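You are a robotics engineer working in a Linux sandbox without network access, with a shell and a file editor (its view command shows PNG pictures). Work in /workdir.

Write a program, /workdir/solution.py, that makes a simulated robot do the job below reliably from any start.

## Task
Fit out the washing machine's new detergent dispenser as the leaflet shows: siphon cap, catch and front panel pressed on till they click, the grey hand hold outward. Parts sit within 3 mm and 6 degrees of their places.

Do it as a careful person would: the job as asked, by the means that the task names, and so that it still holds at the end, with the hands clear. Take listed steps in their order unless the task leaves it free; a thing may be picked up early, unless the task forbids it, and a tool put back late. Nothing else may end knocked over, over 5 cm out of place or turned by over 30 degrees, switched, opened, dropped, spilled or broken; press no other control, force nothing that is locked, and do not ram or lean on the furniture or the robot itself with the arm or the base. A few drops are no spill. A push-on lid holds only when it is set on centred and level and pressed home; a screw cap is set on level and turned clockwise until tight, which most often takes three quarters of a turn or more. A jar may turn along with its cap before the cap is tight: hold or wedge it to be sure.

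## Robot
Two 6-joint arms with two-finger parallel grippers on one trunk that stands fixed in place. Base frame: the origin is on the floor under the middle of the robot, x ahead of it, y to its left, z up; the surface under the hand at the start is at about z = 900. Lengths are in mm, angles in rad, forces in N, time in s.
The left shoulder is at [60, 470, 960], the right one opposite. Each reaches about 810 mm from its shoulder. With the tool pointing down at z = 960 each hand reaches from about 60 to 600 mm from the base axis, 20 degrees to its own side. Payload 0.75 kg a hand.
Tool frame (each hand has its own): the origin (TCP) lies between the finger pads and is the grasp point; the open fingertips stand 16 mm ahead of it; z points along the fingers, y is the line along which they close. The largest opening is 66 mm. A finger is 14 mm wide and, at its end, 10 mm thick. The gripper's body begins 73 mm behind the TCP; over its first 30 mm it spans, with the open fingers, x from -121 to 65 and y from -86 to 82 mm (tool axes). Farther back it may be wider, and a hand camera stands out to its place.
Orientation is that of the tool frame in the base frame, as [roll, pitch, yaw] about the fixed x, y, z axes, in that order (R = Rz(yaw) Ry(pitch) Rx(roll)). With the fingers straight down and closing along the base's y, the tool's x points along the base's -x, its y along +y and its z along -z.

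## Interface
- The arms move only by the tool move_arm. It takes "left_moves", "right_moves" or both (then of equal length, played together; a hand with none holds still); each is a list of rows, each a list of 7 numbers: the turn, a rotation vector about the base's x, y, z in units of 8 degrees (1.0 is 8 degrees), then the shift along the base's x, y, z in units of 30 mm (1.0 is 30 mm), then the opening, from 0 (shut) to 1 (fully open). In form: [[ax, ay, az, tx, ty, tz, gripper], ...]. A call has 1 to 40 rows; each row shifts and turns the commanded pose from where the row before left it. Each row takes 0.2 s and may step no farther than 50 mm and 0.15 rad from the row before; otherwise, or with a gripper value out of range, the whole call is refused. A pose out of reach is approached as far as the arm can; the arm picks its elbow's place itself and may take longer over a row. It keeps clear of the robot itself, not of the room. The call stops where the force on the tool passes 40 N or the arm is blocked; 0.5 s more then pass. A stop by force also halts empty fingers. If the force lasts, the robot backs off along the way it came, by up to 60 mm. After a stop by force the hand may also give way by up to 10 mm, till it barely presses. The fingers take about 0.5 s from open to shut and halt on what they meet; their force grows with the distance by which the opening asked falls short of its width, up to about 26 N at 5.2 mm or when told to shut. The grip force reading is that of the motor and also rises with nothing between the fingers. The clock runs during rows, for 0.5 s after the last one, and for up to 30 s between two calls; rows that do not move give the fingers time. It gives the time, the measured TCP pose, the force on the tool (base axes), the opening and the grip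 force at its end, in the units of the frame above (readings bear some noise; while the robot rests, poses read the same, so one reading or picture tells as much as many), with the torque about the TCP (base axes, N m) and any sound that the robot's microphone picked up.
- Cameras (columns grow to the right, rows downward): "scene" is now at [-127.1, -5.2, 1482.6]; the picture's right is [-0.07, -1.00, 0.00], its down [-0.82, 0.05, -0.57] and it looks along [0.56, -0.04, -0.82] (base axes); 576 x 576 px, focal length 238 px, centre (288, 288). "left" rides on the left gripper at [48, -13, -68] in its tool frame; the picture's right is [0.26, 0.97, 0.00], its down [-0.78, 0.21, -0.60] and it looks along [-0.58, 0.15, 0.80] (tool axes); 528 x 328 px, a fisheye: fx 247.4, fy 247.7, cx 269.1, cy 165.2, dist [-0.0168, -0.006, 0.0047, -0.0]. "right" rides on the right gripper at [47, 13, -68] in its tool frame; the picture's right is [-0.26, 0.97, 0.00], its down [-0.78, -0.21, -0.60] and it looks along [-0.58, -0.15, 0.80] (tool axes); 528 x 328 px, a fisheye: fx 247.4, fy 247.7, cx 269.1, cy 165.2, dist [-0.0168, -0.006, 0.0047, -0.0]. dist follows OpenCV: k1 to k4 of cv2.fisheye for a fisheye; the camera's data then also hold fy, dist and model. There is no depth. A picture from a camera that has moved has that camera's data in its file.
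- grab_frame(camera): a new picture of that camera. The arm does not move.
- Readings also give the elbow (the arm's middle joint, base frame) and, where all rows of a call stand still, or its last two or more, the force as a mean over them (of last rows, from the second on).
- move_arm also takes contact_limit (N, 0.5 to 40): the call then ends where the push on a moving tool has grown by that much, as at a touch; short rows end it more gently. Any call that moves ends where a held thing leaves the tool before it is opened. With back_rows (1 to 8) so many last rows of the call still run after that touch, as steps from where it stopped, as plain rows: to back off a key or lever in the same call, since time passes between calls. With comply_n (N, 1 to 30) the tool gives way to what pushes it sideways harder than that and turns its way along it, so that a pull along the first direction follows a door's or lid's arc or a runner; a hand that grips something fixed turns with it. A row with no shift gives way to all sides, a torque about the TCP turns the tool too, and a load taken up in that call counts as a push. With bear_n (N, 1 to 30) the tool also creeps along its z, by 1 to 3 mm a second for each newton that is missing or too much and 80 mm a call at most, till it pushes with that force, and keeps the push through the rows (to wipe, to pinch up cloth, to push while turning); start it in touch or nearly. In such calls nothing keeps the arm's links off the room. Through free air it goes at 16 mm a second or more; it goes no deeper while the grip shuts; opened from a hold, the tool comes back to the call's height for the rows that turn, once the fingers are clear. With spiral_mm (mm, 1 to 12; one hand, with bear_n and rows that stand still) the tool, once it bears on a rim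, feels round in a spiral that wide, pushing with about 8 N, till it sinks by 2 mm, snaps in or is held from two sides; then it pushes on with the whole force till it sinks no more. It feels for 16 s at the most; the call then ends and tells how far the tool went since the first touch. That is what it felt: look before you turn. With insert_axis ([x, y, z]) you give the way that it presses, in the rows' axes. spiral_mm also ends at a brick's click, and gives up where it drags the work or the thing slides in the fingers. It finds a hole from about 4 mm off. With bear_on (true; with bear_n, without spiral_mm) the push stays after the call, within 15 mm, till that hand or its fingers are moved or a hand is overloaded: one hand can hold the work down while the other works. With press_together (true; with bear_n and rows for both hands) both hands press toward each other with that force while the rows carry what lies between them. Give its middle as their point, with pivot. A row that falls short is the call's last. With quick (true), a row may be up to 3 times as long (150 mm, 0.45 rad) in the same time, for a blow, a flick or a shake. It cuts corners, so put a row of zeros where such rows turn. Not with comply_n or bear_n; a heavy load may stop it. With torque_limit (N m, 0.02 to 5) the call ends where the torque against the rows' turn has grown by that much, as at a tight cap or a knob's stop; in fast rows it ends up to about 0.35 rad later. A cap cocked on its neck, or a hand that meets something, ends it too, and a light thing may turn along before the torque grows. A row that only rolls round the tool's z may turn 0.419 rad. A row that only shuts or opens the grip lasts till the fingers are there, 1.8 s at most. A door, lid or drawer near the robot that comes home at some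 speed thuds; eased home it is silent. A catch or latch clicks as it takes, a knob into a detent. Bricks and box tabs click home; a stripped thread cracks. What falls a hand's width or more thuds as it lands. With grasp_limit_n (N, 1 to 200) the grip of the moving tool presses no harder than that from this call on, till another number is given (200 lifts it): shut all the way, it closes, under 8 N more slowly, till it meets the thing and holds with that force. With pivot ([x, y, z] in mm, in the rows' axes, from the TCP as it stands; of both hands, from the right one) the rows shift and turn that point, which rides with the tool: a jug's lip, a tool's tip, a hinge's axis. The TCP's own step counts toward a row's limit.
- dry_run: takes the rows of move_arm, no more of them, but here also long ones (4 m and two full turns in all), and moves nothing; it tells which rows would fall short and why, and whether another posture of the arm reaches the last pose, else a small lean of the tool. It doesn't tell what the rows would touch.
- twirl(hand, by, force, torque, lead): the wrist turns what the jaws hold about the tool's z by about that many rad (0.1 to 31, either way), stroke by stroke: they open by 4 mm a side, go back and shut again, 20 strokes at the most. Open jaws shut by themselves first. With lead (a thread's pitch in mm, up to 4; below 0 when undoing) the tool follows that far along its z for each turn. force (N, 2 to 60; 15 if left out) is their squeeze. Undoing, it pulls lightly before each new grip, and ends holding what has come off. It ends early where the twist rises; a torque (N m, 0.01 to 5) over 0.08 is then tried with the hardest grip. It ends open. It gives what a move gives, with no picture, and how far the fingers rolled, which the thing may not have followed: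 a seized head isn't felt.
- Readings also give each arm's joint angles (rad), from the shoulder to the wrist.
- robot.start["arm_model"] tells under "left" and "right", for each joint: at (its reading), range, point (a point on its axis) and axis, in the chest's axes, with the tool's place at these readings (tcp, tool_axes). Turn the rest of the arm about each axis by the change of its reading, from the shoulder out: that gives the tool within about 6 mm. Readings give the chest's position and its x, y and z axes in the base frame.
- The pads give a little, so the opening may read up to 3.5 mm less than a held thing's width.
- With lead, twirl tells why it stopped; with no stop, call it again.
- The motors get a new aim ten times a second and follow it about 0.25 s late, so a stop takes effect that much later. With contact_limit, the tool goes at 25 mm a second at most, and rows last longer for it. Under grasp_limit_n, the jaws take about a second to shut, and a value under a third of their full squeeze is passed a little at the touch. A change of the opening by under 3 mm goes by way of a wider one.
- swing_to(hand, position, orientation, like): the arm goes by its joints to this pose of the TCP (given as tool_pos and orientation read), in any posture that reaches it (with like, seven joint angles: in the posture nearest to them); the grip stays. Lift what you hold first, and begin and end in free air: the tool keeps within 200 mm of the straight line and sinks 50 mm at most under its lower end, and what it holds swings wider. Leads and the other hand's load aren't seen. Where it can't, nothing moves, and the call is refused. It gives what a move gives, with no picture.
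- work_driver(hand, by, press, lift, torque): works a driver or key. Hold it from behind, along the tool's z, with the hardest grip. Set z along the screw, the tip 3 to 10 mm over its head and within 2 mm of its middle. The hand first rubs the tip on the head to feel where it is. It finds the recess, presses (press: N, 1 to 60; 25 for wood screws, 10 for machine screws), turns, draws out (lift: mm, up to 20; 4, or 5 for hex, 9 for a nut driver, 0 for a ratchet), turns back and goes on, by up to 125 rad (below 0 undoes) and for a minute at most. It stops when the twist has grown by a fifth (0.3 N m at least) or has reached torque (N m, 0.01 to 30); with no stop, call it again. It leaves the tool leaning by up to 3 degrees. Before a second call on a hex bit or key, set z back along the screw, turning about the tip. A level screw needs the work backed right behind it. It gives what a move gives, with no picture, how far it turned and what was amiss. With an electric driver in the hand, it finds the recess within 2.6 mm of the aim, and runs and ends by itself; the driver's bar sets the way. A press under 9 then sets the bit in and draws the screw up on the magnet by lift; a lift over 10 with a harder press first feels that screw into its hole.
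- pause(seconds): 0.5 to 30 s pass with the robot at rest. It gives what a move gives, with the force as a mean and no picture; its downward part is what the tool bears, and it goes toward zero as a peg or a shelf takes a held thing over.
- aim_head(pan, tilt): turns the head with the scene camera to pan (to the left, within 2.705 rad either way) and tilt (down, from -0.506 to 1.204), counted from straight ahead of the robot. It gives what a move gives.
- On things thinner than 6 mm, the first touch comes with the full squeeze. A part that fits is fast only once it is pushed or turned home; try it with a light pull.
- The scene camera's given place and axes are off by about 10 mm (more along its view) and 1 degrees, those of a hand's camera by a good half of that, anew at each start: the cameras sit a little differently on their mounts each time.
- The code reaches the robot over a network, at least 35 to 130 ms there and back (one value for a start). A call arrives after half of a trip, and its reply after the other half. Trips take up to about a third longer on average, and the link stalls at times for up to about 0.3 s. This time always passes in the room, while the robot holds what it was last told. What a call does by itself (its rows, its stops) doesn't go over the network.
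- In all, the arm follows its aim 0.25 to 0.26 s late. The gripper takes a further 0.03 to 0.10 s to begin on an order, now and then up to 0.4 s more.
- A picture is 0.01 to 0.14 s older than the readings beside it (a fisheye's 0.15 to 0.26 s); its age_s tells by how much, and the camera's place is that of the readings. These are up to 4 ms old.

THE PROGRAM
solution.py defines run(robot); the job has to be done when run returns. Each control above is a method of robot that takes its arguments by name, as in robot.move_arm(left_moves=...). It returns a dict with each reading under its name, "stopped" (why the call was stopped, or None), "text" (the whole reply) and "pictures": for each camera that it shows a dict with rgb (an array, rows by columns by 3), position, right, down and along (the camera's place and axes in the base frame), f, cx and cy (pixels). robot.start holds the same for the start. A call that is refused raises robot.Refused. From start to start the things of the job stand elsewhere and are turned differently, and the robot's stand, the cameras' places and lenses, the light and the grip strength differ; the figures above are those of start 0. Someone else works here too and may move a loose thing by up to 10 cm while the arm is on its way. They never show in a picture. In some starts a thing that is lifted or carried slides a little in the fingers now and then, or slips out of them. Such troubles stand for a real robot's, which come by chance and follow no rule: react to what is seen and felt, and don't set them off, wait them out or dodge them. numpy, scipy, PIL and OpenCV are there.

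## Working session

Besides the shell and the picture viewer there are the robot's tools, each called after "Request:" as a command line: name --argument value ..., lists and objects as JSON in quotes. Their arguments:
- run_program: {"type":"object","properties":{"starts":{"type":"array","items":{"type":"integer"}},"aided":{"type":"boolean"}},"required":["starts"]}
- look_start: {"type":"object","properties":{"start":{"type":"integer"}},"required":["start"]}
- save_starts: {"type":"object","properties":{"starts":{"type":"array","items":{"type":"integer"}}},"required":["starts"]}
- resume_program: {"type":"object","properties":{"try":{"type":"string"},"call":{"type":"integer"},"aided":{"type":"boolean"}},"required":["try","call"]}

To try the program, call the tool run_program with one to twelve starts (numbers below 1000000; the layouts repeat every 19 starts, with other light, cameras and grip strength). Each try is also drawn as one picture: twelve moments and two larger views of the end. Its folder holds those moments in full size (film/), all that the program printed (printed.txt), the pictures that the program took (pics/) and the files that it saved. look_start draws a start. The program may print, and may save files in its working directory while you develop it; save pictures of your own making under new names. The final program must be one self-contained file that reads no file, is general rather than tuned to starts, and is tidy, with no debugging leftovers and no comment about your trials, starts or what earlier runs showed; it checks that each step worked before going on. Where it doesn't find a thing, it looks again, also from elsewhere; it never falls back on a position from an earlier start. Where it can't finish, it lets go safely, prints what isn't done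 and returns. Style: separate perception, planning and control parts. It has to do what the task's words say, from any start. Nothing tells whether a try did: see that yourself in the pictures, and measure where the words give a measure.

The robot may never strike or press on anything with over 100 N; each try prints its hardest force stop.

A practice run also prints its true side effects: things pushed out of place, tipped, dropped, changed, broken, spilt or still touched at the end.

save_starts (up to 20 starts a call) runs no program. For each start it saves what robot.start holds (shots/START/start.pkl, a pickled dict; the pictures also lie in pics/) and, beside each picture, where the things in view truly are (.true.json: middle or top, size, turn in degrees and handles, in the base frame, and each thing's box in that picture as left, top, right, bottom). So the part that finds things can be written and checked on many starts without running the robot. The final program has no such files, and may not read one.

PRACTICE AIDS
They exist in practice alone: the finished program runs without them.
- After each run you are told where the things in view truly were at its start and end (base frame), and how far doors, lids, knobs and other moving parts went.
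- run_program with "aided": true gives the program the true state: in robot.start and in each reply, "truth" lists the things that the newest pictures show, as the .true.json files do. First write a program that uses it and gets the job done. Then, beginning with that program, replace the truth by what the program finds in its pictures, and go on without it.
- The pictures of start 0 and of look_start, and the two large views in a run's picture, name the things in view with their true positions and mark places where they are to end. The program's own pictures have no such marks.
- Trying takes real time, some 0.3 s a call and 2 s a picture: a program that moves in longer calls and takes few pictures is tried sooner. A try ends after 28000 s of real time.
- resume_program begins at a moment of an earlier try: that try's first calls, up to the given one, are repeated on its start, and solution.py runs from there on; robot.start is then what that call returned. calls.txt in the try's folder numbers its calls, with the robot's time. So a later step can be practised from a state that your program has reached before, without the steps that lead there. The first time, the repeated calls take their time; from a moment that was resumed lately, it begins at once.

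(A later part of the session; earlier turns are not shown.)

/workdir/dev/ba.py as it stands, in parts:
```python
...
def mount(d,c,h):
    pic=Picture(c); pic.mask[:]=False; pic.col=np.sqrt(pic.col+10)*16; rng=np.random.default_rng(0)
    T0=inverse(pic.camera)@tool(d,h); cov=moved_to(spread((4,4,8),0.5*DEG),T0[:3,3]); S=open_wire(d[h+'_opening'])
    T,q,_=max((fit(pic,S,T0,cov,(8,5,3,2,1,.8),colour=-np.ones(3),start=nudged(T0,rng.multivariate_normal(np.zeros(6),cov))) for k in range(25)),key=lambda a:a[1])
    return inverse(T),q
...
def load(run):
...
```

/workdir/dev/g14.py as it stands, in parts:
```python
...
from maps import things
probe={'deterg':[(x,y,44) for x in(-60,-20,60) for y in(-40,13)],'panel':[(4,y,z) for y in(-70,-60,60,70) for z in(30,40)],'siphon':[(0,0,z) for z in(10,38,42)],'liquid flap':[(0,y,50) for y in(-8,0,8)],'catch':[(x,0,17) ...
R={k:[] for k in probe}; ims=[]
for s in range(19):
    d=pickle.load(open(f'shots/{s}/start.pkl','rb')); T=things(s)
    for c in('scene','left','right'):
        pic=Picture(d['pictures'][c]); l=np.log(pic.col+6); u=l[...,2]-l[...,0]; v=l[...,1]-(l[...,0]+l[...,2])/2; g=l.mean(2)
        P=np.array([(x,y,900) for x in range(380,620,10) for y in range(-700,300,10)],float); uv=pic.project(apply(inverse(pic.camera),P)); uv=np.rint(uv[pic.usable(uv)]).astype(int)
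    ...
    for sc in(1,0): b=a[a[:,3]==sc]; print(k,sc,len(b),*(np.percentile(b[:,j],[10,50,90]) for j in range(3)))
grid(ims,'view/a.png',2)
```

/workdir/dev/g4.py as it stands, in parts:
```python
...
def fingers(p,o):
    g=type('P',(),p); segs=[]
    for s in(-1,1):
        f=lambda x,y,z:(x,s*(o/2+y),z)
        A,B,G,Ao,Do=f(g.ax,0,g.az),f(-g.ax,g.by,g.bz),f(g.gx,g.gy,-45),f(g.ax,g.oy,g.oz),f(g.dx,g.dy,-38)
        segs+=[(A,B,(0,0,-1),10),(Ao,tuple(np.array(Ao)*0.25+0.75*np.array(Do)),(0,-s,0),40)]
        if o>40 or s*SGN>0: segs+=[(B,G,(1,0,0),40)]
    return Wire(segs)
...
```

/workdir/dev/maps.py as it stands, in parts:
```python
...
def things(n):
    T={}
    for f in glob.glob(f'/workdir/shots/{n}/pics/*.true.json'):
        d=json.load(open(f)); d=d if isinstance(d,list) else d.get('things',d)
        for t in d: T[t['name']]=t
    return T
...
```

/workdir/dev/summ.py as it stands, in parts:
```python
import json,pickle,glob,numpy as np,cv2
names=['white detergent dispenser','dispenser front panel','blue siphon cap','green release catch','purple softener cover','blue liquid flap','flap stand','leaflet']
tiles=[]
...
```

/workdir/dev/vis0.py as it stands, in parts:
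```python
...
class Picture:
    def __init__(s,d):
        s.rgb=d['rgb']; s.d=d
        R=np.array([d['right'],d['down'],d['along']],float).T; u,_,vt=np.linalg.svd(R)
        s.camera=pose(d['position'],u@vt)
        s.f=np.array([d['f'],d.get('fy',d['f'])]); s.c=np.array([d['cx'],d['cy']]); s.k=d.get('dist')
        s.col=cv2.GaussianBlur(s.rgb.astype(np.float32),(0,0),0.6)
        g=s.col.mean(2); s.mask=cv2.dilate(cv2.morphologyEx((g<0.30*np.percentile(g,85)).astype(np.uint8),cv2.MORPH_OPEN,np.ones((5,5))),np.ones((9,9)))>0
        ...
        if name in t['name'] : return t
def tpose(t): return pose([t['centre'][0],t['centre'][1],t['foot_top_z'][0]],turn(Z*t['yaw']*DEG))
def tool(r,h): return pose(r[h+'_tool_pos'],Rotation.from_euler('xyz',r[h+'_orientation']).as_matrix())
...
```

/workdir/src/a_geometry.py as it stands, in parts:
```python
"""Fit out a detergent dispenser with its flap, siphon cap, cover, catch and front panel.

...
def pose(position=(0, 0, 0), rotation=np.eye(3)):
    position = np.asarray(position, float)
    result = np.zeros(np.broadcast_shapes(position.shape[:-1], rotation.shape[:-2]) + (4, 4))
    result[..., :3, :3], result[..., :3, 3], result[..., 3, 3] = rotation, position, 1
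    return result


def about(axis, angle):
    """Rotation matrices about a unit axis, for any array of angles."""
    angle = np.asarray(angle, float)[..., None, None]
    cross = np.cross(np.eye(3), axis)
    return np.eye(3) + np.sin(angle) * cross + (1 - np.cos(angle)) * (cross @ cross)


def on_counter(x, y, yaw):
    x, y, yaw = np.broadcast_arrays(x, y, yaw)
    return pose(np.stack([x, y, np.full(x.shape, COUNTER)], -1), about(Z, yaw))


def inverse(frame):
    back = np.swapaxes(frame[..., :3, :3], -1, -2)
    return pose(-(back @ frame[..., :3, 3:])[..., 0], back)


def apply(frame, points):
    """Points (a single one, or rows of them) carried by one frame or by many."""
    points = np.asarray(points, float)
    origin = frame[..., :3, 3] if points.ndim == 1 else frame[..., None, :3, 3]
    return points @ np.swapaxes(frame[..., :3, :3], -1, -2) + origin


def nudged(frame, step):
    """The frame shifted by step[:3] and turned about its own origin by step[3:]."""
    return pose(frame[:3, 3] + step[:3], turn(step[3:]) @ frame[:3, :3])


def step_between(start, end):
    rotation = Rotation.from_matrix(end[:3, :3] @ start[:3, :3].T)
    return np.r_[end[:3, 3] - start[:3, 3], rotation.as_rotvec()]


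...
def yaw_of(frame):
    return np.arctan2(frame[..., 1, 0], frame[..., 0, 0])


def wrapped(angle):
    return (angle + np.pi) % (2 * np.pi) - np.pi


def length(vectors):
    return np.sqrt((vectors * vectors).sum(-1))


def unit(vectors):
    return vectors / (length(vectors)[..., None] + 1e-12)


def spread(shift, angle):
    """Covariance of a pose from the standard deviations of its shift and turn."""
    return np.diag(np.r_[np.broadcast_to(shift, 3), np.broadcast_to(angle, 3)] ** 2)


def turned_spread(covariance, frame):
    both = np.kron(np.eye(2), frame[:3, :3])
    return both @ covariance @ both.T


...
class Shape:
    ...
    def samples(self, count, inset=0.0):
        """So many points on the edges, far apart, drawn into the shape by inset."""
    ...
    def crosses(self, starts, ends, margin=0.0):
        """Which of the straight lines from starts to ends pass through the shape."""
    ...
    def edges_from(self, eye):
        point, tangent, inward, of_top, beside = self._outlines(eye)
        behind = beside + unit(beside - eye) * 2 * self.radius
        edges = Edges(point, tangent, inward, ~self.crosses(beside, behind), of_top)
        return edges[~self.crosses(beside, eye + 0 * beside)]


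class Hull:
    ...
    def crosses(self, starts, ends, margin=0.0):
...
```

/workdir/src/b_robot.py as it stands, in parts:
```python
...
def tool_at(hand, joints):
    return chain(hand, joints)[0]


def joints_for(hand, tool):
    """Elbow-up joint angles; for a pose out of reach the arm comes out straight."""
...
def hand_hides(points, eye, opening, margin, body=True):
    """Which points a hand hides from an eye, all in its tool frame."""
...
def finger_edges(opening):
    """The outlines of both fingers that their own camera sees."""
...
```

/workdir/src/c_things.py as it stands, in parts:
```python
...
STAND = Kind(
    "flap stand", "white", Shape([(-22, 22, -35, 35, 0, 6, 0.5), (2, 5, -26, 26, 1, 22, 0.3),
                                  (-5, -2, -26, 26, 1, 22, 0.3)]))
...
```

```bash
cd /workdir; cat > src/d_pictures.py <<'E'
# =============================================================================
# Perception: pictures
# =============================================================================
# For each colour, the mix of white-balanced red, green and blue that sets it off.
MIXES = {"blue": (-0.5, 0, 0.5), "green": (-0.45, 0.9, -0.45), "purple": (0, -0.9, 0.9),
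         "white": (-1.6, 0, 1.2), "dark": (-0.3, -0.3, -0.3)}
WHITE_TINT = np.array([0.28, -0.03])  # white against the wood: blueness and greenness


def ramp(value, low, high):
    return np.clip((value - low) / (high - low), 0, 1)


class Picture:
    """One picture with its lens. Points are given in the camera's frame."""

    def __init__(self, name, data):
        self.name = name
        axes = np.array([data["right"], data["down"], data["along"]], float).T
        self.read_pose = pose(data["position"], Rotation.from_matrix(axes).as_matrix())
        self.focal = np.array([data["f"], data.get("fy", data["f"])])
        self.centre = np.array([data["cx"], data["cy"]])
        self.bend = data.get("dist")
        self.rgb = cv2.GaussianBlur(data["rgb"].astype(np.float32), (0, 0), 0.6)
        self.size = np.array(self.rgb.shape[1::-1])
        red, green, blue = np.moveaxis(np.log(self.rgb + 6), -1, 0)
        self.tint = np.stack([blue - red, green - (red + blue) / 2], -1)
        self.shade = self.rgb.mean(-1)
        self.shade /= np.percentile(self.shade, 80)
        self.share, self.layers = {}, {}

    def balance(self, wood):
        """Sort the pixels into colours, given the tint of the counter's wood."""
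        u, v = np.moveaxis(self.tint - wood, -1, 0).astype(np.float32)
        lit = ramp(self.shade, 0.3, 0.45)
        plain, bluish = lit * (1 - ramp(np.abs(v), 0.08, 0.18)), ramp(np.abs(u), 0.08, 0.18)
        self.share = {"wood": plain * (1 - bluish),
                      "white": plain * bluish * (u > 0) * (1 - ramp(u, 0.5, 0.7)),
                      "blue": ramp(u, 0.5, 0.85) * ramp(v, -0.25, -0.15),
                      "green": ramp(v, 0.15, 0.4) * ramp(u, 0, 0.15),
                      "purple": ramp(-v, 0.12, 0.25) * ramp(u, 0.2, 0.35),
                      "dark": 1 - lit}
        u, v = wood + WHITE_TINT
        balanced = self.rgb * np.exp([u / 2, -v, -u / 2]) / np.percentile(self.rgb, 80)
        self.layers = {colour: np.dstack([balanced @ mix, self.shade]).astype(np.float32)
                       for colour, mix in MIXES.items()}

    def project(self, points):
        if self.bend is None:
            return points[..., :2] / np.maximum(points[..., 2:], 1) * self.focal + self.centre
        radius = length(points[..., :2]) + 1e-9
        angle = np.arctan2(radius, points[..., 2])
        angle = np.where(angle < 1.07, angle * np.polyval([*self.bend[::-1], 1], angle ** 2), 9)
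        return points[..., :2] * (angle / radius)[..., None] * self.focal + self.centre

    def shows(self, pixels, border=3):
        return ((pixels >= border) & (pixels < self.size - 1 - border)).all(-1)

    def read(self, layer, pixels):
        """A layer's values at the nearest pixels."""
        column, row = np.moveaxis(np.clip(pixels + 0.5, 0, self.size - 1).astype(int), -1, 0)
        return layer[row, column]

    def cover(self, points, grow=0):
        """The pixels inside the hull of some points."""
        mask = np.zeros(self.shade.shape, np.uint8)
        pixels = self.project(points)
        pixels = pixels[self.shows(pixels, -300)]
        if len(pixels) > 2:
            cv2.fillConvexPoly(mask, cv2.convexHull(np.rint(pixels).astype(np.int32)), 1)
        return cv2.dilate(mask, np.ones((2 * grow + 1, 2 * grow + 1))) > 0


class Probe:
    """Where the picture has edges, across each edge of a shape placed before the camera."""

    def __init__(self, picture, edges, colour, place, reach):
        points = apply(place, edges.point)
        pixels = picture.project(points)
        shown = picture.shows(pixels)
        edges, points, pixels = edges[shown], points[shown], pixels[shown]
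        self.count = len(edges)
        if not self.count:
            return
        # How each pixel moves when its point moves along the camera's axes.
        flow = (picture.project(points[:, None] + 0.01 * np.eye(3)) - pixels[:, None]) / 0.01
        along, inward = (np.einsum("ij,ijk->ik", way @ place[:3, :3].T, flow)
                         for way in (edges.tangent, edges.inward))
        along = unit(along)
        across = along[:, ::-1] * (-1, 1)
        across *= np.where((across * inward).sum(1) < 0, -1, 1)[:, None]
        by_shift = np.einsum("ijk,ik->ij", flow, across)
        # The last column lets all outlines swell or shrink a little, as blur makes them.
        self.slopes = np.c_[by_shift, np.cross(points - place[:3, 3], by_shift), np.ones(len(edges))]

        stations = np.arange(-reach - 1, reach + 1.1, 0.5)
        lines = pixels[:, None] + stations[:, None] * across[:, None]
        profile = sum(cv2.remap(picture.layers[colour], np.float32(lines + side * along[:, None]),
                                None, cv2.INTER_LINEAR, borderMode=cv2.BORDER_REPLICATE)
                      for side in (-1.5, 0, 1.5)) / 3
        tinted, shaded = np.moveaxis(profile[:, 2:] - profile[:, :-2], -1, 0)
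        outermost, of_top = edges.outermost[:, None], edges.of_top[:, None]
        if colour == "white":
            inner = np.where(of_top, np.maximum(shaded, -0.3 * shaded), 0.6 * np.abs(shaded))
            rise = np.where(outermost, np.maximum(tinted, 0) + 0.25 * np.abs(shaded), inner)
        else:
            rise = np.where(outermost, np.maximum(tinted, 0), 0.5 * np.abs(shaded))
        before, here, after = rise[:, :-2], rise[:, 1:-1], rise[:, 2:]
        peak = (here > before) & (here >= after)
        between_stations = 0.25 * (before - after) / np.minimum(before + after - 2 * here, -1e-6)
        self.offsets = np.where(peak, stations[2:-2] + between_stations, 0)
        self.strength = np.where(peak, here ** 2 / (here ** 2 + 0.04 ** 2), 0)
        self.telling = edges.outermost | (edges.of_top & (colour == "white"))

    def likelihood(self, step, width):
        miss = self.offsets - (self.slopes @ step)[:, None]
        return self.strength * np.exp(-0.5 * (miss / width) ** 2)


@dataclass
class Match:
    """How well a shape fits a picture."""
    place: np.ndarray  # in the camera's frame
    covariance: np.ndarray
    quality: float  # about the share of its outlines that lie on edges of the picture
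    surprise: float  # squared standard deviations from the guess
    count: int

    @property
    def merit(self):
        return self.quality - 0.002 * self.surprise


def fit_edges(picture, edges, colour, guess, prior, place, widths):
    """Draw a shape from place onto the picture's edges, looking ever less widely for them."""
    known = np.diag(np.full(7, 0.25 ** -2))
    known[:6, :6] = np.linalg.inv(prior)
    for width in widths:
        probe = Probe(picture, edges, colour, place, np.ceil(2.5 * width))
        if probe.count < 8:
            return Match(place, prior, 0, 0, 0)
        step, strayed = np.zeros(7), np.r_[step_between(guess, place), 0]
        for _ in range(5):
            likelihood = probe.likelihood(step, width)
            total = likelihood.sum(1)
            weight = total / (total + 0.25) * np.where(probe.telling, 1, 0.4) / (2 * width ** 2)
            target = (likelihood * probe.offsets).sum(1) / (total + 1e-9)
            weighted = probe.slopes.T * weight
            information = weighted @ probe.slopes + known
            step = np.linalg.solve(information, weighted @ target - known @ strayed)
        place = nudged(place, step[:6])
    agreement = probe.likelihood(step, 1.0).max(1)[probe.telling]
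    strayed = step_between(guess, place)
    return Match(place, np.linalg.inv(information)[:6, :6], agreement.sum() / (len(agreement) + 2),
                 strayed @ known[:6, :6] @ strayed, probe.count)


def match_shape(picture, edges_at, colour, guess, prior):
    """The best fit near a guess; edges_at gives the edges in sight for a place."""
    edges = edges_at(guess)
    if len(edges) < 8:
        return Match(guess, prior, 0, 0, 0)
    steps = np.random.default_rng(0).multivariate_normal(np.zeros(6), prior, 24)
    starts = np.array([guess] + [nudged(guess, 1.2 * step) for step in steps])
    pixels = picture.project(apply(starts, edges.point[::max(1, len(edges) // 12)]))
    doubt = np.median(length(pixels[1:] - pixels[0]))
    few = edges[::len(edges) // 150 + 1]
    widths = (6, 3.5, 2, 1.2) if doubt > 5 else (3.5, 2, 1.2)
    rough = max((fit_edges(picture, few, colour, guess, prior, start, widths)
                 for start in starts[:int(np.clip(1.5 * doubt, 2, 25))]), key=lambda m: m.merit)
    return fit_edges(picture, edges_at(rough.place), colour, guess, prior, rough.place,
                     (1.5, 1, 0.8))


def likely_places(picture, from_base, kind, rest, area, ignored, count=3):
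    """Places in an area of the counter where a thing, resting so, would cover its colour
    and little more. Pixels that are ignored tell nothing either way."""
    shape, own = kind.shape, picture.share[kind.colour] * ~ignored
    pace = np.clip(shape.radius / 14, 3, 8)
    spots = np.stack(np.meshgrid(*(np.arange(low, high, pace) for low, high in area),
                                 COUNTER + apply(rest, shape.middle)[2]), -1).reshape(-1, 3)
    pixels = picture.project(apply(from_base, spots))
    spots = spots[picture.shows(pixels) & (picture.read(own, pixels) > 0.4)]
    if not len(spots):
        return []

    inside = apply(rest, shape.samples(36, inset=1.5 if kind.colour != "white" else 2.5))
    inside = inside[inside[:, 2] > 3 * kind.rest]
    corners = apply(rest, shape.corners)
    low, high = corners.min(0), corners.max(0)
    gap = 3 + 1.5 * np.median(length(apply(from_base, spots))) / picture.focal[0]
    ring = np.array([(x, y, z) for z in (0, high[2]) for x, y in itertools.product(
        *(np.linspace(a - gap, b + gap, 5) for a, b in zip(low[:2], high[:2])))
        if not (low[0] - gap < x < high[0] + gap and low[1] - gap < y < high[1] + gap)])
    inner = np.where(ignored, 0.3, own)
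    outer = np.where(ignored, -0.1, 0.3 * picture.share["wood"] - own)

    yaws = np.arange(0, np.pi, max(5 * DEG, 1.5 * pace / length(high - low) * 2))
    scores = np.zeros((len(yaws), len(spots)))
    for score, yaw in zip(scores, yaws):
        places = from_base @ on_counter(spots[:, 0], spots[:, 1], yaw)
        pixels = picture.project(apply(places, inside))
        score += np.where(picture.shows(pixels), picture.read(inner, pixels), 0.3).mean(1)
        good = score > 0.45
        around = picture.read(outer, picture.project(apply(places[good], ring)))
        score[good] += around.reshape(-1, 2, len(ring) // 2).max(1).mean(1)
    found = []
    while len(found) < count and scores.max() > 0.5:
        turned, at = np.unravel_index(scores.argmax(), scores.shape)
        found.append((scores.max(), on_counter(*spots[at, :2], yaws[turned]) @ rest))
        alike = np.abs(wrapped(2 * (yaws - yaws[turned]))) < 50 * DEG
        scores[np.ix_(alike | (len(kind.turns) > 2), length(spots - spots[at]) < 25)] = 0
    return found


E
cat > src/e_world.py <<'E'
# =============================================================================
# Perception: what is where
# =============================================================================
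JOINT_ERROR = np.diag((np.array([1.2, 1.0, 1.0, 2.0, 1.5, 2.0]) * DEG) ** 2)
PLAY = spread(1.3, 0.45 * DEG)  # what the joints' errors leave unexplained, anew in each posture
VIEW_NOISE = spread(0.25, 0.15 * DEG)
WORK_AREA = ((230, 700), (-900, 420))
GOOD_FIT = 0.5


class Belief:
    """A joint Gaussian over small corrections, in named blocks of six numbers."""

    def __init__(self, names):
        self.block = {name: np.arange(6 * i, 6 * i + 6) for i, name in enumerate(names)}
        self.mean = np.zeros(6 * len(names))
        self.covariance = np.zeros((len(self.mean), len(self.mean)))

    def __getitem__(self, name):
        return self.mean[self.block[name]]

    def fade(self, name, covariance, keep=0.0):
        """Keep only a share of what is known of a block and add new doubt."""
        block = self.block[name]
        self.mean[block] *= keep
        self.covariance[block] *= keep
        self.covariance[:, block] *= keep
        self.covariance[np.ix_(block, block)] += covariance

    def predict(self, function, names):
        """The pose that a function of these blocks gives, its covariance and its slopes."""
        value, slopes = function(), np.zeros((6, len(self.mean)))
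        for index in np.concatenate([self.block[name] for name in names]):
            self.mean[index] += 1e-5
            slopes[:, index] = step_between(value, function()) / 1e-5
            self.mean[index] -= 1e-5
        return value, slopes @ self.covariance @ slopes.T + VIEW_NOISE, slopes

    def learn(self, guess, prior, slopes, match):
        gain = self.covariance @ slopes.T @ np.linalg.inv(prior)
        self.mean += gain @ step_between(guess, match.place)
        self.covariance -= gain @ (prior - match.covariance) @ gain.T


@dataclass
class Thing:
    parent: object  # None for the counter, a hand's name, or the dispenser
    anchor: np.ndarray  # its pose in the parent's frame, before the belief's correction
    seen: int = 0  # close looks that agreed since it was last moved
    missed: int = 0  # clear looks in a row that did not show it


class World:
    """The true poses of hands, cameras and things, learnt from readings and pictures."""

    def __init__(self, start):
        self.belief = Belief([(what, hand) for what in ("joints", "play", "mount") for hand in HANDS]
                             + ["scene", *KINDS])
        self.things, self.reading, self.opening, self.mount = {}, {}, {}, {}
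        self.wood = {camera: [] for camera in (*HANDS, "scene")}
        self.finger_looks = dict.fromkeys(HANDS, 0)
        self.scene = None
        self.feel(start)
        for hand in HANDS:
            camera = Picture(hand, start["pictures"][hand]).read_pose
            self.mount[hand] = inverse(self.reading[hand]) @ camera
            self.belief.fade(("joints", hand), JOINT_ERROR)
            self.belief.fade(("play", hand), PLAY)
            self.belief.fade(("mount", hand),
                             turned_spread(spread((5, 5, 10), 0.5 * DEG), self.mount[hand]))

    # ---- Poses
    def true_tool(self, hand, reading):
        joints = joints_for(hand, reading)
        return nudged(tool_at(hand, joints + self.belief["joints", hand]), self.belief["play", hand])

    def reading_for(self, hand, tool):
        """What the arm reads when its tool truly has this pose."""
        joints = joints_for(hand, nudged(tool, -self.belief["play", hand]))
        return tool_at(hand, joints - self.belief["joints", hand])

    def tool(self, hand):
        return self.true_tool(hand, self.reading[hand])

    def camera(self, name):
        if name == "scene":
            return nudged(self.scene, self.belief["scene"])
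        return self.tool(name) @ nudged(self.mount[name], self.belief["mount", name])

    def local(self, kind):
        """A thing's pose in its parent's frame."""
        return nudged(self.things[kind].anchor, self.belief[kind])

    def place(self, kind):
        parent = self.things[kind].parent
        if parent is None:
            return self.local(kind)
        return (self.tool(parent) if parent in HANDS else self.place(parent)) @ self.local(kind)

    def _blocks(self, item):
        """The blocks of the belief that the pose of a camera or a thing depends on."""
        if item in HANDS:
            return [("joints", item), ("play", item), ("mount", item)]
        if item in self.things:
            return [item] + self._blocks(self.things[item].parent)
        return [] if item is None else [item]

    # ---- Events
    def feel(self, reply):
        """Take in the readings of a reply."""
        for hand in HANDS:
            rotation = Rotation.from_euler("xyz", reply[f"{hand}_orientation"]).as_matrix()
            self._read(hand, pose(reply[f"{hand}_tool_pos"], rotation))
            self.opening[hand] = reply[f"{hand}_opening"]

    def _read(self, hand, reading):
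        if hand in self.reading:
            step = step_between(self.reading[hand], reading)
            keep = np.exp(-(length(step[:3]) + 200 * length(step[3:])) / 120)
            self.belief.fade(("play", hand), (1 - keep ** 2) * PLAY, keep)
        self.reading[hand] = reading

    def put(self, kind, parent, anchor, doubt):
        """Start afresh with a thing; the doubt is given in the parent's axes."""
        self.things[kind] = Thing(parent, anchor)
        self.belief.fade(kind, doubt)

    def loosen(self, kind, doubt):
        self.belief.fade(kind, doubt, keep=1.0)

    # ---- Looking
    def develop(self, camera, data):
        """Make a picture ready for use."""
        picture = Picture(camera, data)
        if camera != "scene":
            self._read(camera, picture.read_pose @ inverse(self.mount[camera]))
        elif self.scene is None or length(step_between(self.scene, picture.read_pose)[3:]) > 0.01:
            self.scene = picture.read_pose
            self.belief.fade("scene", turned_spread(spread((8, 8, 15), DEG), self.scene))
        picture.balance(self._wood_tint(picture))
        if camera != "scene" and self.finger_looks[camera] < 3 and self.opening[camera] > 60:
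            self._see_fingers(picture)
        return picture

    def _wood_tint(self, picture):
        """The wood is the warmest common tint among all that this camera saw of the counter."""
        spots = on_counter(*np.meshgrid(np.arange(380, 700, 12), np.arange(-800, 400, 12)), 0)
        spots = apply(inverse(self.camera(picture.name)), spots[..., :3, 3].reshape(-1, 3))
        pixels = picture.project(spots)
        pixels = pixels[picture.shows(pixels) & (picture.read(picture.shade, pixels) > 0.5)]
        self.wood[picture.name].append(picture.read(picture.tint, pixels))
        tints = np.concatenate(self.wood[picture.name])
        tints = tints[np.abs(tints[:, 1]) < 0.2]
        if len(tints) < 50:
            return -WHITE_TINT
        return np.median(tints[tints[:, 0] < np.percentile(tints[:, 0], 15) + 0.08], axis=0)

    def _see_fingers(self, picture):
        """Learn how the camera sits on its hand from the outline of the fingers."""
        hand = picture.name
        guess, prior, slopes = self.belief.predict(
            lambda: inverse(nudged(self.mount[hand], self.belief["mount", hand])), [("mount", hand)])
        edges = finger_edges(self.opening[hand])
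        match = match_shape(picture, lambda _: edges, "dark", guess, prior)
        if match.quality > 0.65:
            self.belief.learn(guess, prior, slopes, match)
            self.finger_looks[hand] += 1

    def hidden(self, camera, eye, points, but):
        """Which points the hands and all things but one hide from a camera at eye."""
        hidden = np.zeros(len(points), bool)
        for hand in HANDS:
            own = hand == camera
            to_tool = inverse(self.tool(hand))
            holds = but in self.things and self.things[but].parent == hand
            hidden |= hand_hides(apply(to_tool, points), apply(to_tool, eye), self.opening[hand],
                                 0.6 if own else 1.0 if holds else 4.0, body=not own)
        for kind in self.things.keys() - {but}:
            ends = apply(inverse(self.place(kind)), np.vstack([eye, points]))
            hidden |= kind.shape.crosses(ends[1:], ends[0] + 0 * points, 0.5)
        return hidden

    def _match(self, picture, kind):
        """Fit a thing near where it is believed to be; also gives what learn needs."""
        camera = self.camera(picture.name)
        blocks = dict.fromkeys(self._blocks(picture.name) + self._blocks(kind))
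        guess, prior, slopes = self.belief.predict(
            lambda: inverse(self.camera(picture.name)) @ self.place(kind), blocks)

        def edges_at(place):
            edges = kind.shape.edges_from(inverse(place)[:3, 3])
            points = apply(place, edges.point)
            apart = kind.shape.spacing * picture.focal[0] / length(points)
            stations = np.floor(np.cumsum(np.minimum(apart / 2.5, 1)))
            keep = (np.diff(stations, prepend=-1) > 0) & picture.shows(picture.project(points), -20)
            edges, points = edges[keep], apply(camera, points[keep])
            return edges[~self.hidden(picture.name, camera[:3, 3], points, kind)]

        return guess, prior, slopes, match_shape(picture, edges_at, kind.colour, guess, prior)

    def in_sight(self, picture, kind):
        """The share of a thing that a picture should show from close by."""
        camera = self.camera(picture.name)
        points = apply(self.place(kind), kind.shape.point[::len(kind.shape.point) // 40])
        seen = apply(inverse(camera), points)
        shown = picture.shows(picture.project(seen)) & (length(seen) < 250 + 2 * kind.shape.radius)
        return (shown & ~self.hidden(picture.name, camera[:3, 3], points, kind)).mean()

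    def track(self, picture, kind):
        """Correct the belief by a thing, if it is about where it is believed to be."""
        *prediction, match = self._match(picture, kind)
        thing = self.things[kind]
        found = match.merit > GOOD_FIT and match.count >= 15
        if found:
            self.belief.learn(*prediction, match)
            thing.seen += picture.name != "scene"
        thing.missed = 0 if found else thing.missed + 1
        return found

    def find(self, picture, kind, area=WORK_AREA):
        """Search an area of the counter for a thing, wherever it was believed to be."""
        from_base = inverse(self.camera(picture.name))
        ignored = picture.share["dark"] > 0.5
        for other in self.things.keys() - {kind}:
            if other.colour == kind.colour:
                ignored |= picture.cover(apply(from_base @ self.place(other), other.shape.corners), 2)
        before = self.things.get(kind), self.belief.mean.copy(), self.belief.covariance.copy()
        doubt, trials = spread((6, 6, 0.4), np.array([0.4, 0.4, 8]) * DEG), []
        for score, place in likely_places(picture, from_base, kind, pose(kind.rest * Z), area, ignored):
            for flip in (0,) if 180 in kind.turns else (0, np.pi):
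                anchor = place @ pose(rotation=about(Z, flip))
                self.put(kind, None, anchor, doubt)
                match = self._match(picture, kind)[-1]
                if match.merit > (0.2 if picture.name == "scene" else GOOD_FIT):
                    trials.append((match.merit + score, anchor))
        if not trials:
            self.things[kind], self.belief.mean, self.belief.covariance = before
            self.things = {key: thing for key, thing in self.things.items() if thing}
            return False
        self.put(kind, None, max(trials, key=lambda trial: trial[0])[1], doubt)
        self.track(picture, kind)
        return True


E
cat > dev/core.py <<'E'
import glob,pickle,json,time,sys,os
exec(compile(''.join(open(f).read() for f in sorted(glob.glob('/workdir/src/*.py'))),'/workdir/dev/_all.py','exec'))
open('/workdir/dev/_all.py','w').write(''.join(open(f).read() for f in sorted(glob.glob('/workdir/src/*.py'))))
exec(open('/workdir/dev/tools.py').read())
E
cat > dev/tools.py <<'E'
np.set_printoptions(suppress=True,precision=2,linewidth=190)
K6=np.array([1,1,1,57.3,57.3,57.3])
TN={DISPENSER:'white detergent',PANEL:'front panel',COVER:'softener cover',CATCH:'release catch',FLAP:'liquid flap',CAP:'siphon cap',STAND:'flap stand'}
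def tr_of(T,kind):
    for t in T:
        if TN[kind] in t['name']: return t
def tr_pose(t,kind):
    if 'yaw' not in t: return None
    return pose([*t['centre'][:2],t['foot_top_z'][0]],about(Z,t['yaw']*DEG))@pose((4,0,0) if kind is PANEL else (0,0,0))
def tr_err(W,T,kind):
    t=tr_of(T,kind)
    if t is None or kind not in W.things: return None
    a,b=tr_pose(t,kind),W.place(kind); per=360/len(kind.turns); dy=((yaw_of(b)-yaw_of(a))/DEG+per/2)%per-per/2
    return np.r_[b[:3,3]-a[:3,3],0 if kind is CAP else dy]
def shot_things(n):
    T={}
    for f in glob.glob(f'/workdir/shots/{n}/pics/*.true.json'):
        for t in json.load(open(f))['things']: T[t['name']]=t
    return list(T.values())
COLS={DISPENSER:(0,0,255),PANEL:(0,140,255),STAND:(0,255,255)}
def overlay(W,pic,sc=2,flip=None,raw=None,text=''):
    rgb=pic.rgb if raw is None else raw
    im=cv2.resize(np.ascontiguousarray(rgb[:,:,::-1]).clip(0,255).astype(np.uint8),None,fx=sc,fy=sc,interpolation=cv2.INTER_CUBIC); cam=W.camera(pic.name)
    def dots(uv,col):
        for u in uv[pic.shows(uv,0)]: cv2.circle(im,(int(round((u[0]+.5)*sc-.5)),int(round((u[1]+.5)*sc-.5))),0 if sc<2.5 else 1,col,-1)
    for k in W.things:
        T=inverse(cam)@W.place(k); e=k.shape.edges_from(inverse(T)[:3,3]); P=apply(T,e.point); P=P[~W.hidden(pic.name,cam[:3,3],apply(cam,P),k)]
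        dots(pic.project(P),COLS.get(k,(0,255,255) if k is COVER else (0,0,255)))
    for h in HANDS: dots(pic.project(apply(inverse(cam)@W.tool(h),finger_edges(W.opening[h]).point[::2])),(0,255,0))
    if flip if flip is not None else (pic.name!='scene' and cam[2,1]>0): im=np.ascontiguousarray(im[::-1,::-1])
    cv2.putText(im,text,(4,16),0,.55,(0,0,0),3); cv2.putText(im,text,(4,16),0,.55,(0,255,255),1); return im
def grid(t,out,cols=2):
    H=max(a.shape[0] for a in t);Wd=max(a.shape[1] for a in t)
    t=[np.pad(a,((0,H-a.shape[0]),(0,Wd-a.shape[1]),(0,0))) for a in t]
    while len(t)%cols: t.append(np.zeros_like(t[0]))
    cv2.imwrite(out,np.vstack([np.hstack(t[i:i+cols]) for i in range(0,len(t),cols)]))
E
cat > dev/t1.py <<'E'
exec(open('/workdir/dev/core.py').read())
ims=[]
for s in map(int,sys.argv[1:]):
    d=pickle.load(open(f'shots/{s}/start.pkl','rb')); T=shot_things(s); W=World(d); t=time.time()
    for h in HANDS: W.develop(h,d['pictures'][h])
    print(s,'mounts',[(W.finger_looks[h],(W.belief['mount',h]*K6).round(1)) for h in HANDS],round(time.time()-t,1))
    pic=W.develop('scene',d['pictures']['scene'])
    for k in KINDS:
        t=time.time(); f=W.find(pic,k); print('   ',k,f,tr_err(W,T,k),round(time.time()-t,1))
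    ims.append(overlay(W,pic,2)[200:800,100:1050])
grid(ims,'view/a.png',2)
E
time python3 dev/t1.py 0 2 11 13 16 18
```

```text
0 mounts [(1, array([-2.7, -1. ,  2.8, -0.1,  0.2, -0.6])), (1, array([ 0.4,  1.6, -2.7,  0.4,  0.2,  0.2]))] 1.8
    dispenser True [27.19 -8.29 -0.   -0.85] 3.6
    front panel True [25.67 -9.04 -0.01 -0.2 ] 1.9
    cover True [ 29.58 -11.41   0.    -1.48] 0.5
    catch True [25.93 -9.05  0.   -3.29] 0.4
    flap True [ 14.    -4.     0.   -27.79] 0.5
    siphon cap True [28.05 -9.87  0.    0.  ] 0.3
    flap stand True [23.67 -6.74  0.01  1.69] 6.1
2 mounts [(1, array([-4.7, -0.8,  6.8,  0. , -0.4,  0.4])), (1, array([ 5.5,  3.3,  2. , -0.6,  0.3,  0.3]))] 1.0
    dispenser True [-5.99  1.94  0.   -0.81] 2.8
    front panel True [-8.22  3.43 -0.   -0.95] 1.4
    cover True [-5.71  3.14  0.01 -2.09] 0.4
    catch True [-9.27  3.53 -0.    7.69] 0.4
    flap True [-33.   155.     0.    -1.67] 0.4
    siphon cap True [  35. -166.    0.    0.] 0.3
    flap stand True [-93.28 791.8    0.   -72.86] 2.3
11 mounts [(1, array([-3.1,  0.9,  6.9,  0. ,  0.1,  0.1])), (1, array([-3.2,  1.1,  3.6,  0.1, -0.4, -0.6]))] 1.0
    dispenser True [ -4.64 -43.64   0.    -1.66] 3.5
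    front panel True [-11.39 -41.4   -0.01  -2.02] 1.9
    cover True [ -6.19 -38.4    0.01  -2.97] 0.5
    catch True [-16.29 -41.7    0.    14.02] 0.4
    flap True [ 28.66 108.21   0.01  17.64] 0.3
    siphon cap False None 0.0
    flap stand True [-14.1  -39.    -0.01  -2.66] 6.0
13 mounts [(1, array([ 2.6, -0.5,  4.7,  0.1,  0.2, -0. ])), (1, array([ 5. ,  0.8, -1.2,  0.1, -0.2, -0.6]))] 0.9
    dispenser True [ 0.7   1.19  0.   -1.84] 3.1
    front panel True [-2.77  0.95 -0.    0.05] 1.7
    cover True [-4.74  0.26  0.01 -2.71] 0.4
    catch True [-6.45  1.44 -0.   -8.31] 0.3
    flap True [ 42.   122.     0.   -28.12] 0.3
    siphon cap True [ -62. -125.    0.    0.] 0.3
    flap stand True [-14.33  13.62   0.    17.64] 5.7
16 mounts [(1, array([-4.1,  0.9, -1.7, -0.4, -0.5,  0.5])), (1, array([  9.5,   1.9, -10.4,   0.3,  -0.1,  -0.4]))] 1.0
    dispenser True [-2.35  2.95 -0.    0.32] 3.0
    front panel True [-2.78  3.15  0.01 -0.1 ] 1.3
    cover True [ 0.87  4.25  0.   -0.49] 0.4
    catch True [  3.     5.     0.   -51.52] 0.3
    flap True [-27.02 179.58  -0.01 -49.02] 0.3
    siphon cap True [  21. -181.    0.    0.] 0.3
    flap stand True None 3.8
18 mounts [(1, array([ 0.4, -1.2, -5.3,  0.5, -0.6,  0.1])), (1, array([ 3.7, -2.5, -1.7,  0.4, -0.1, -0.2]))] 1.0
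    dispenser True [ -7.72 -13.9   -0.     1.97] 3.6
    front panel True [  3.66 -18.93   0.     1.14] 1.6
    cover True [ 15.83 -29.66   0.01   1.1 ] 0.5
    catch True [  4.71 -21.74   0.    -3.96] 0.3
    flap True [-35.37 114.22   0.01 -28.29] 0.3
    siphon cap True [  52. -168.    0.    0.] 0.3
    flap stand True None 4.8
real	1m17.924s
user	1m11.476s
sys	0m1.716s
```

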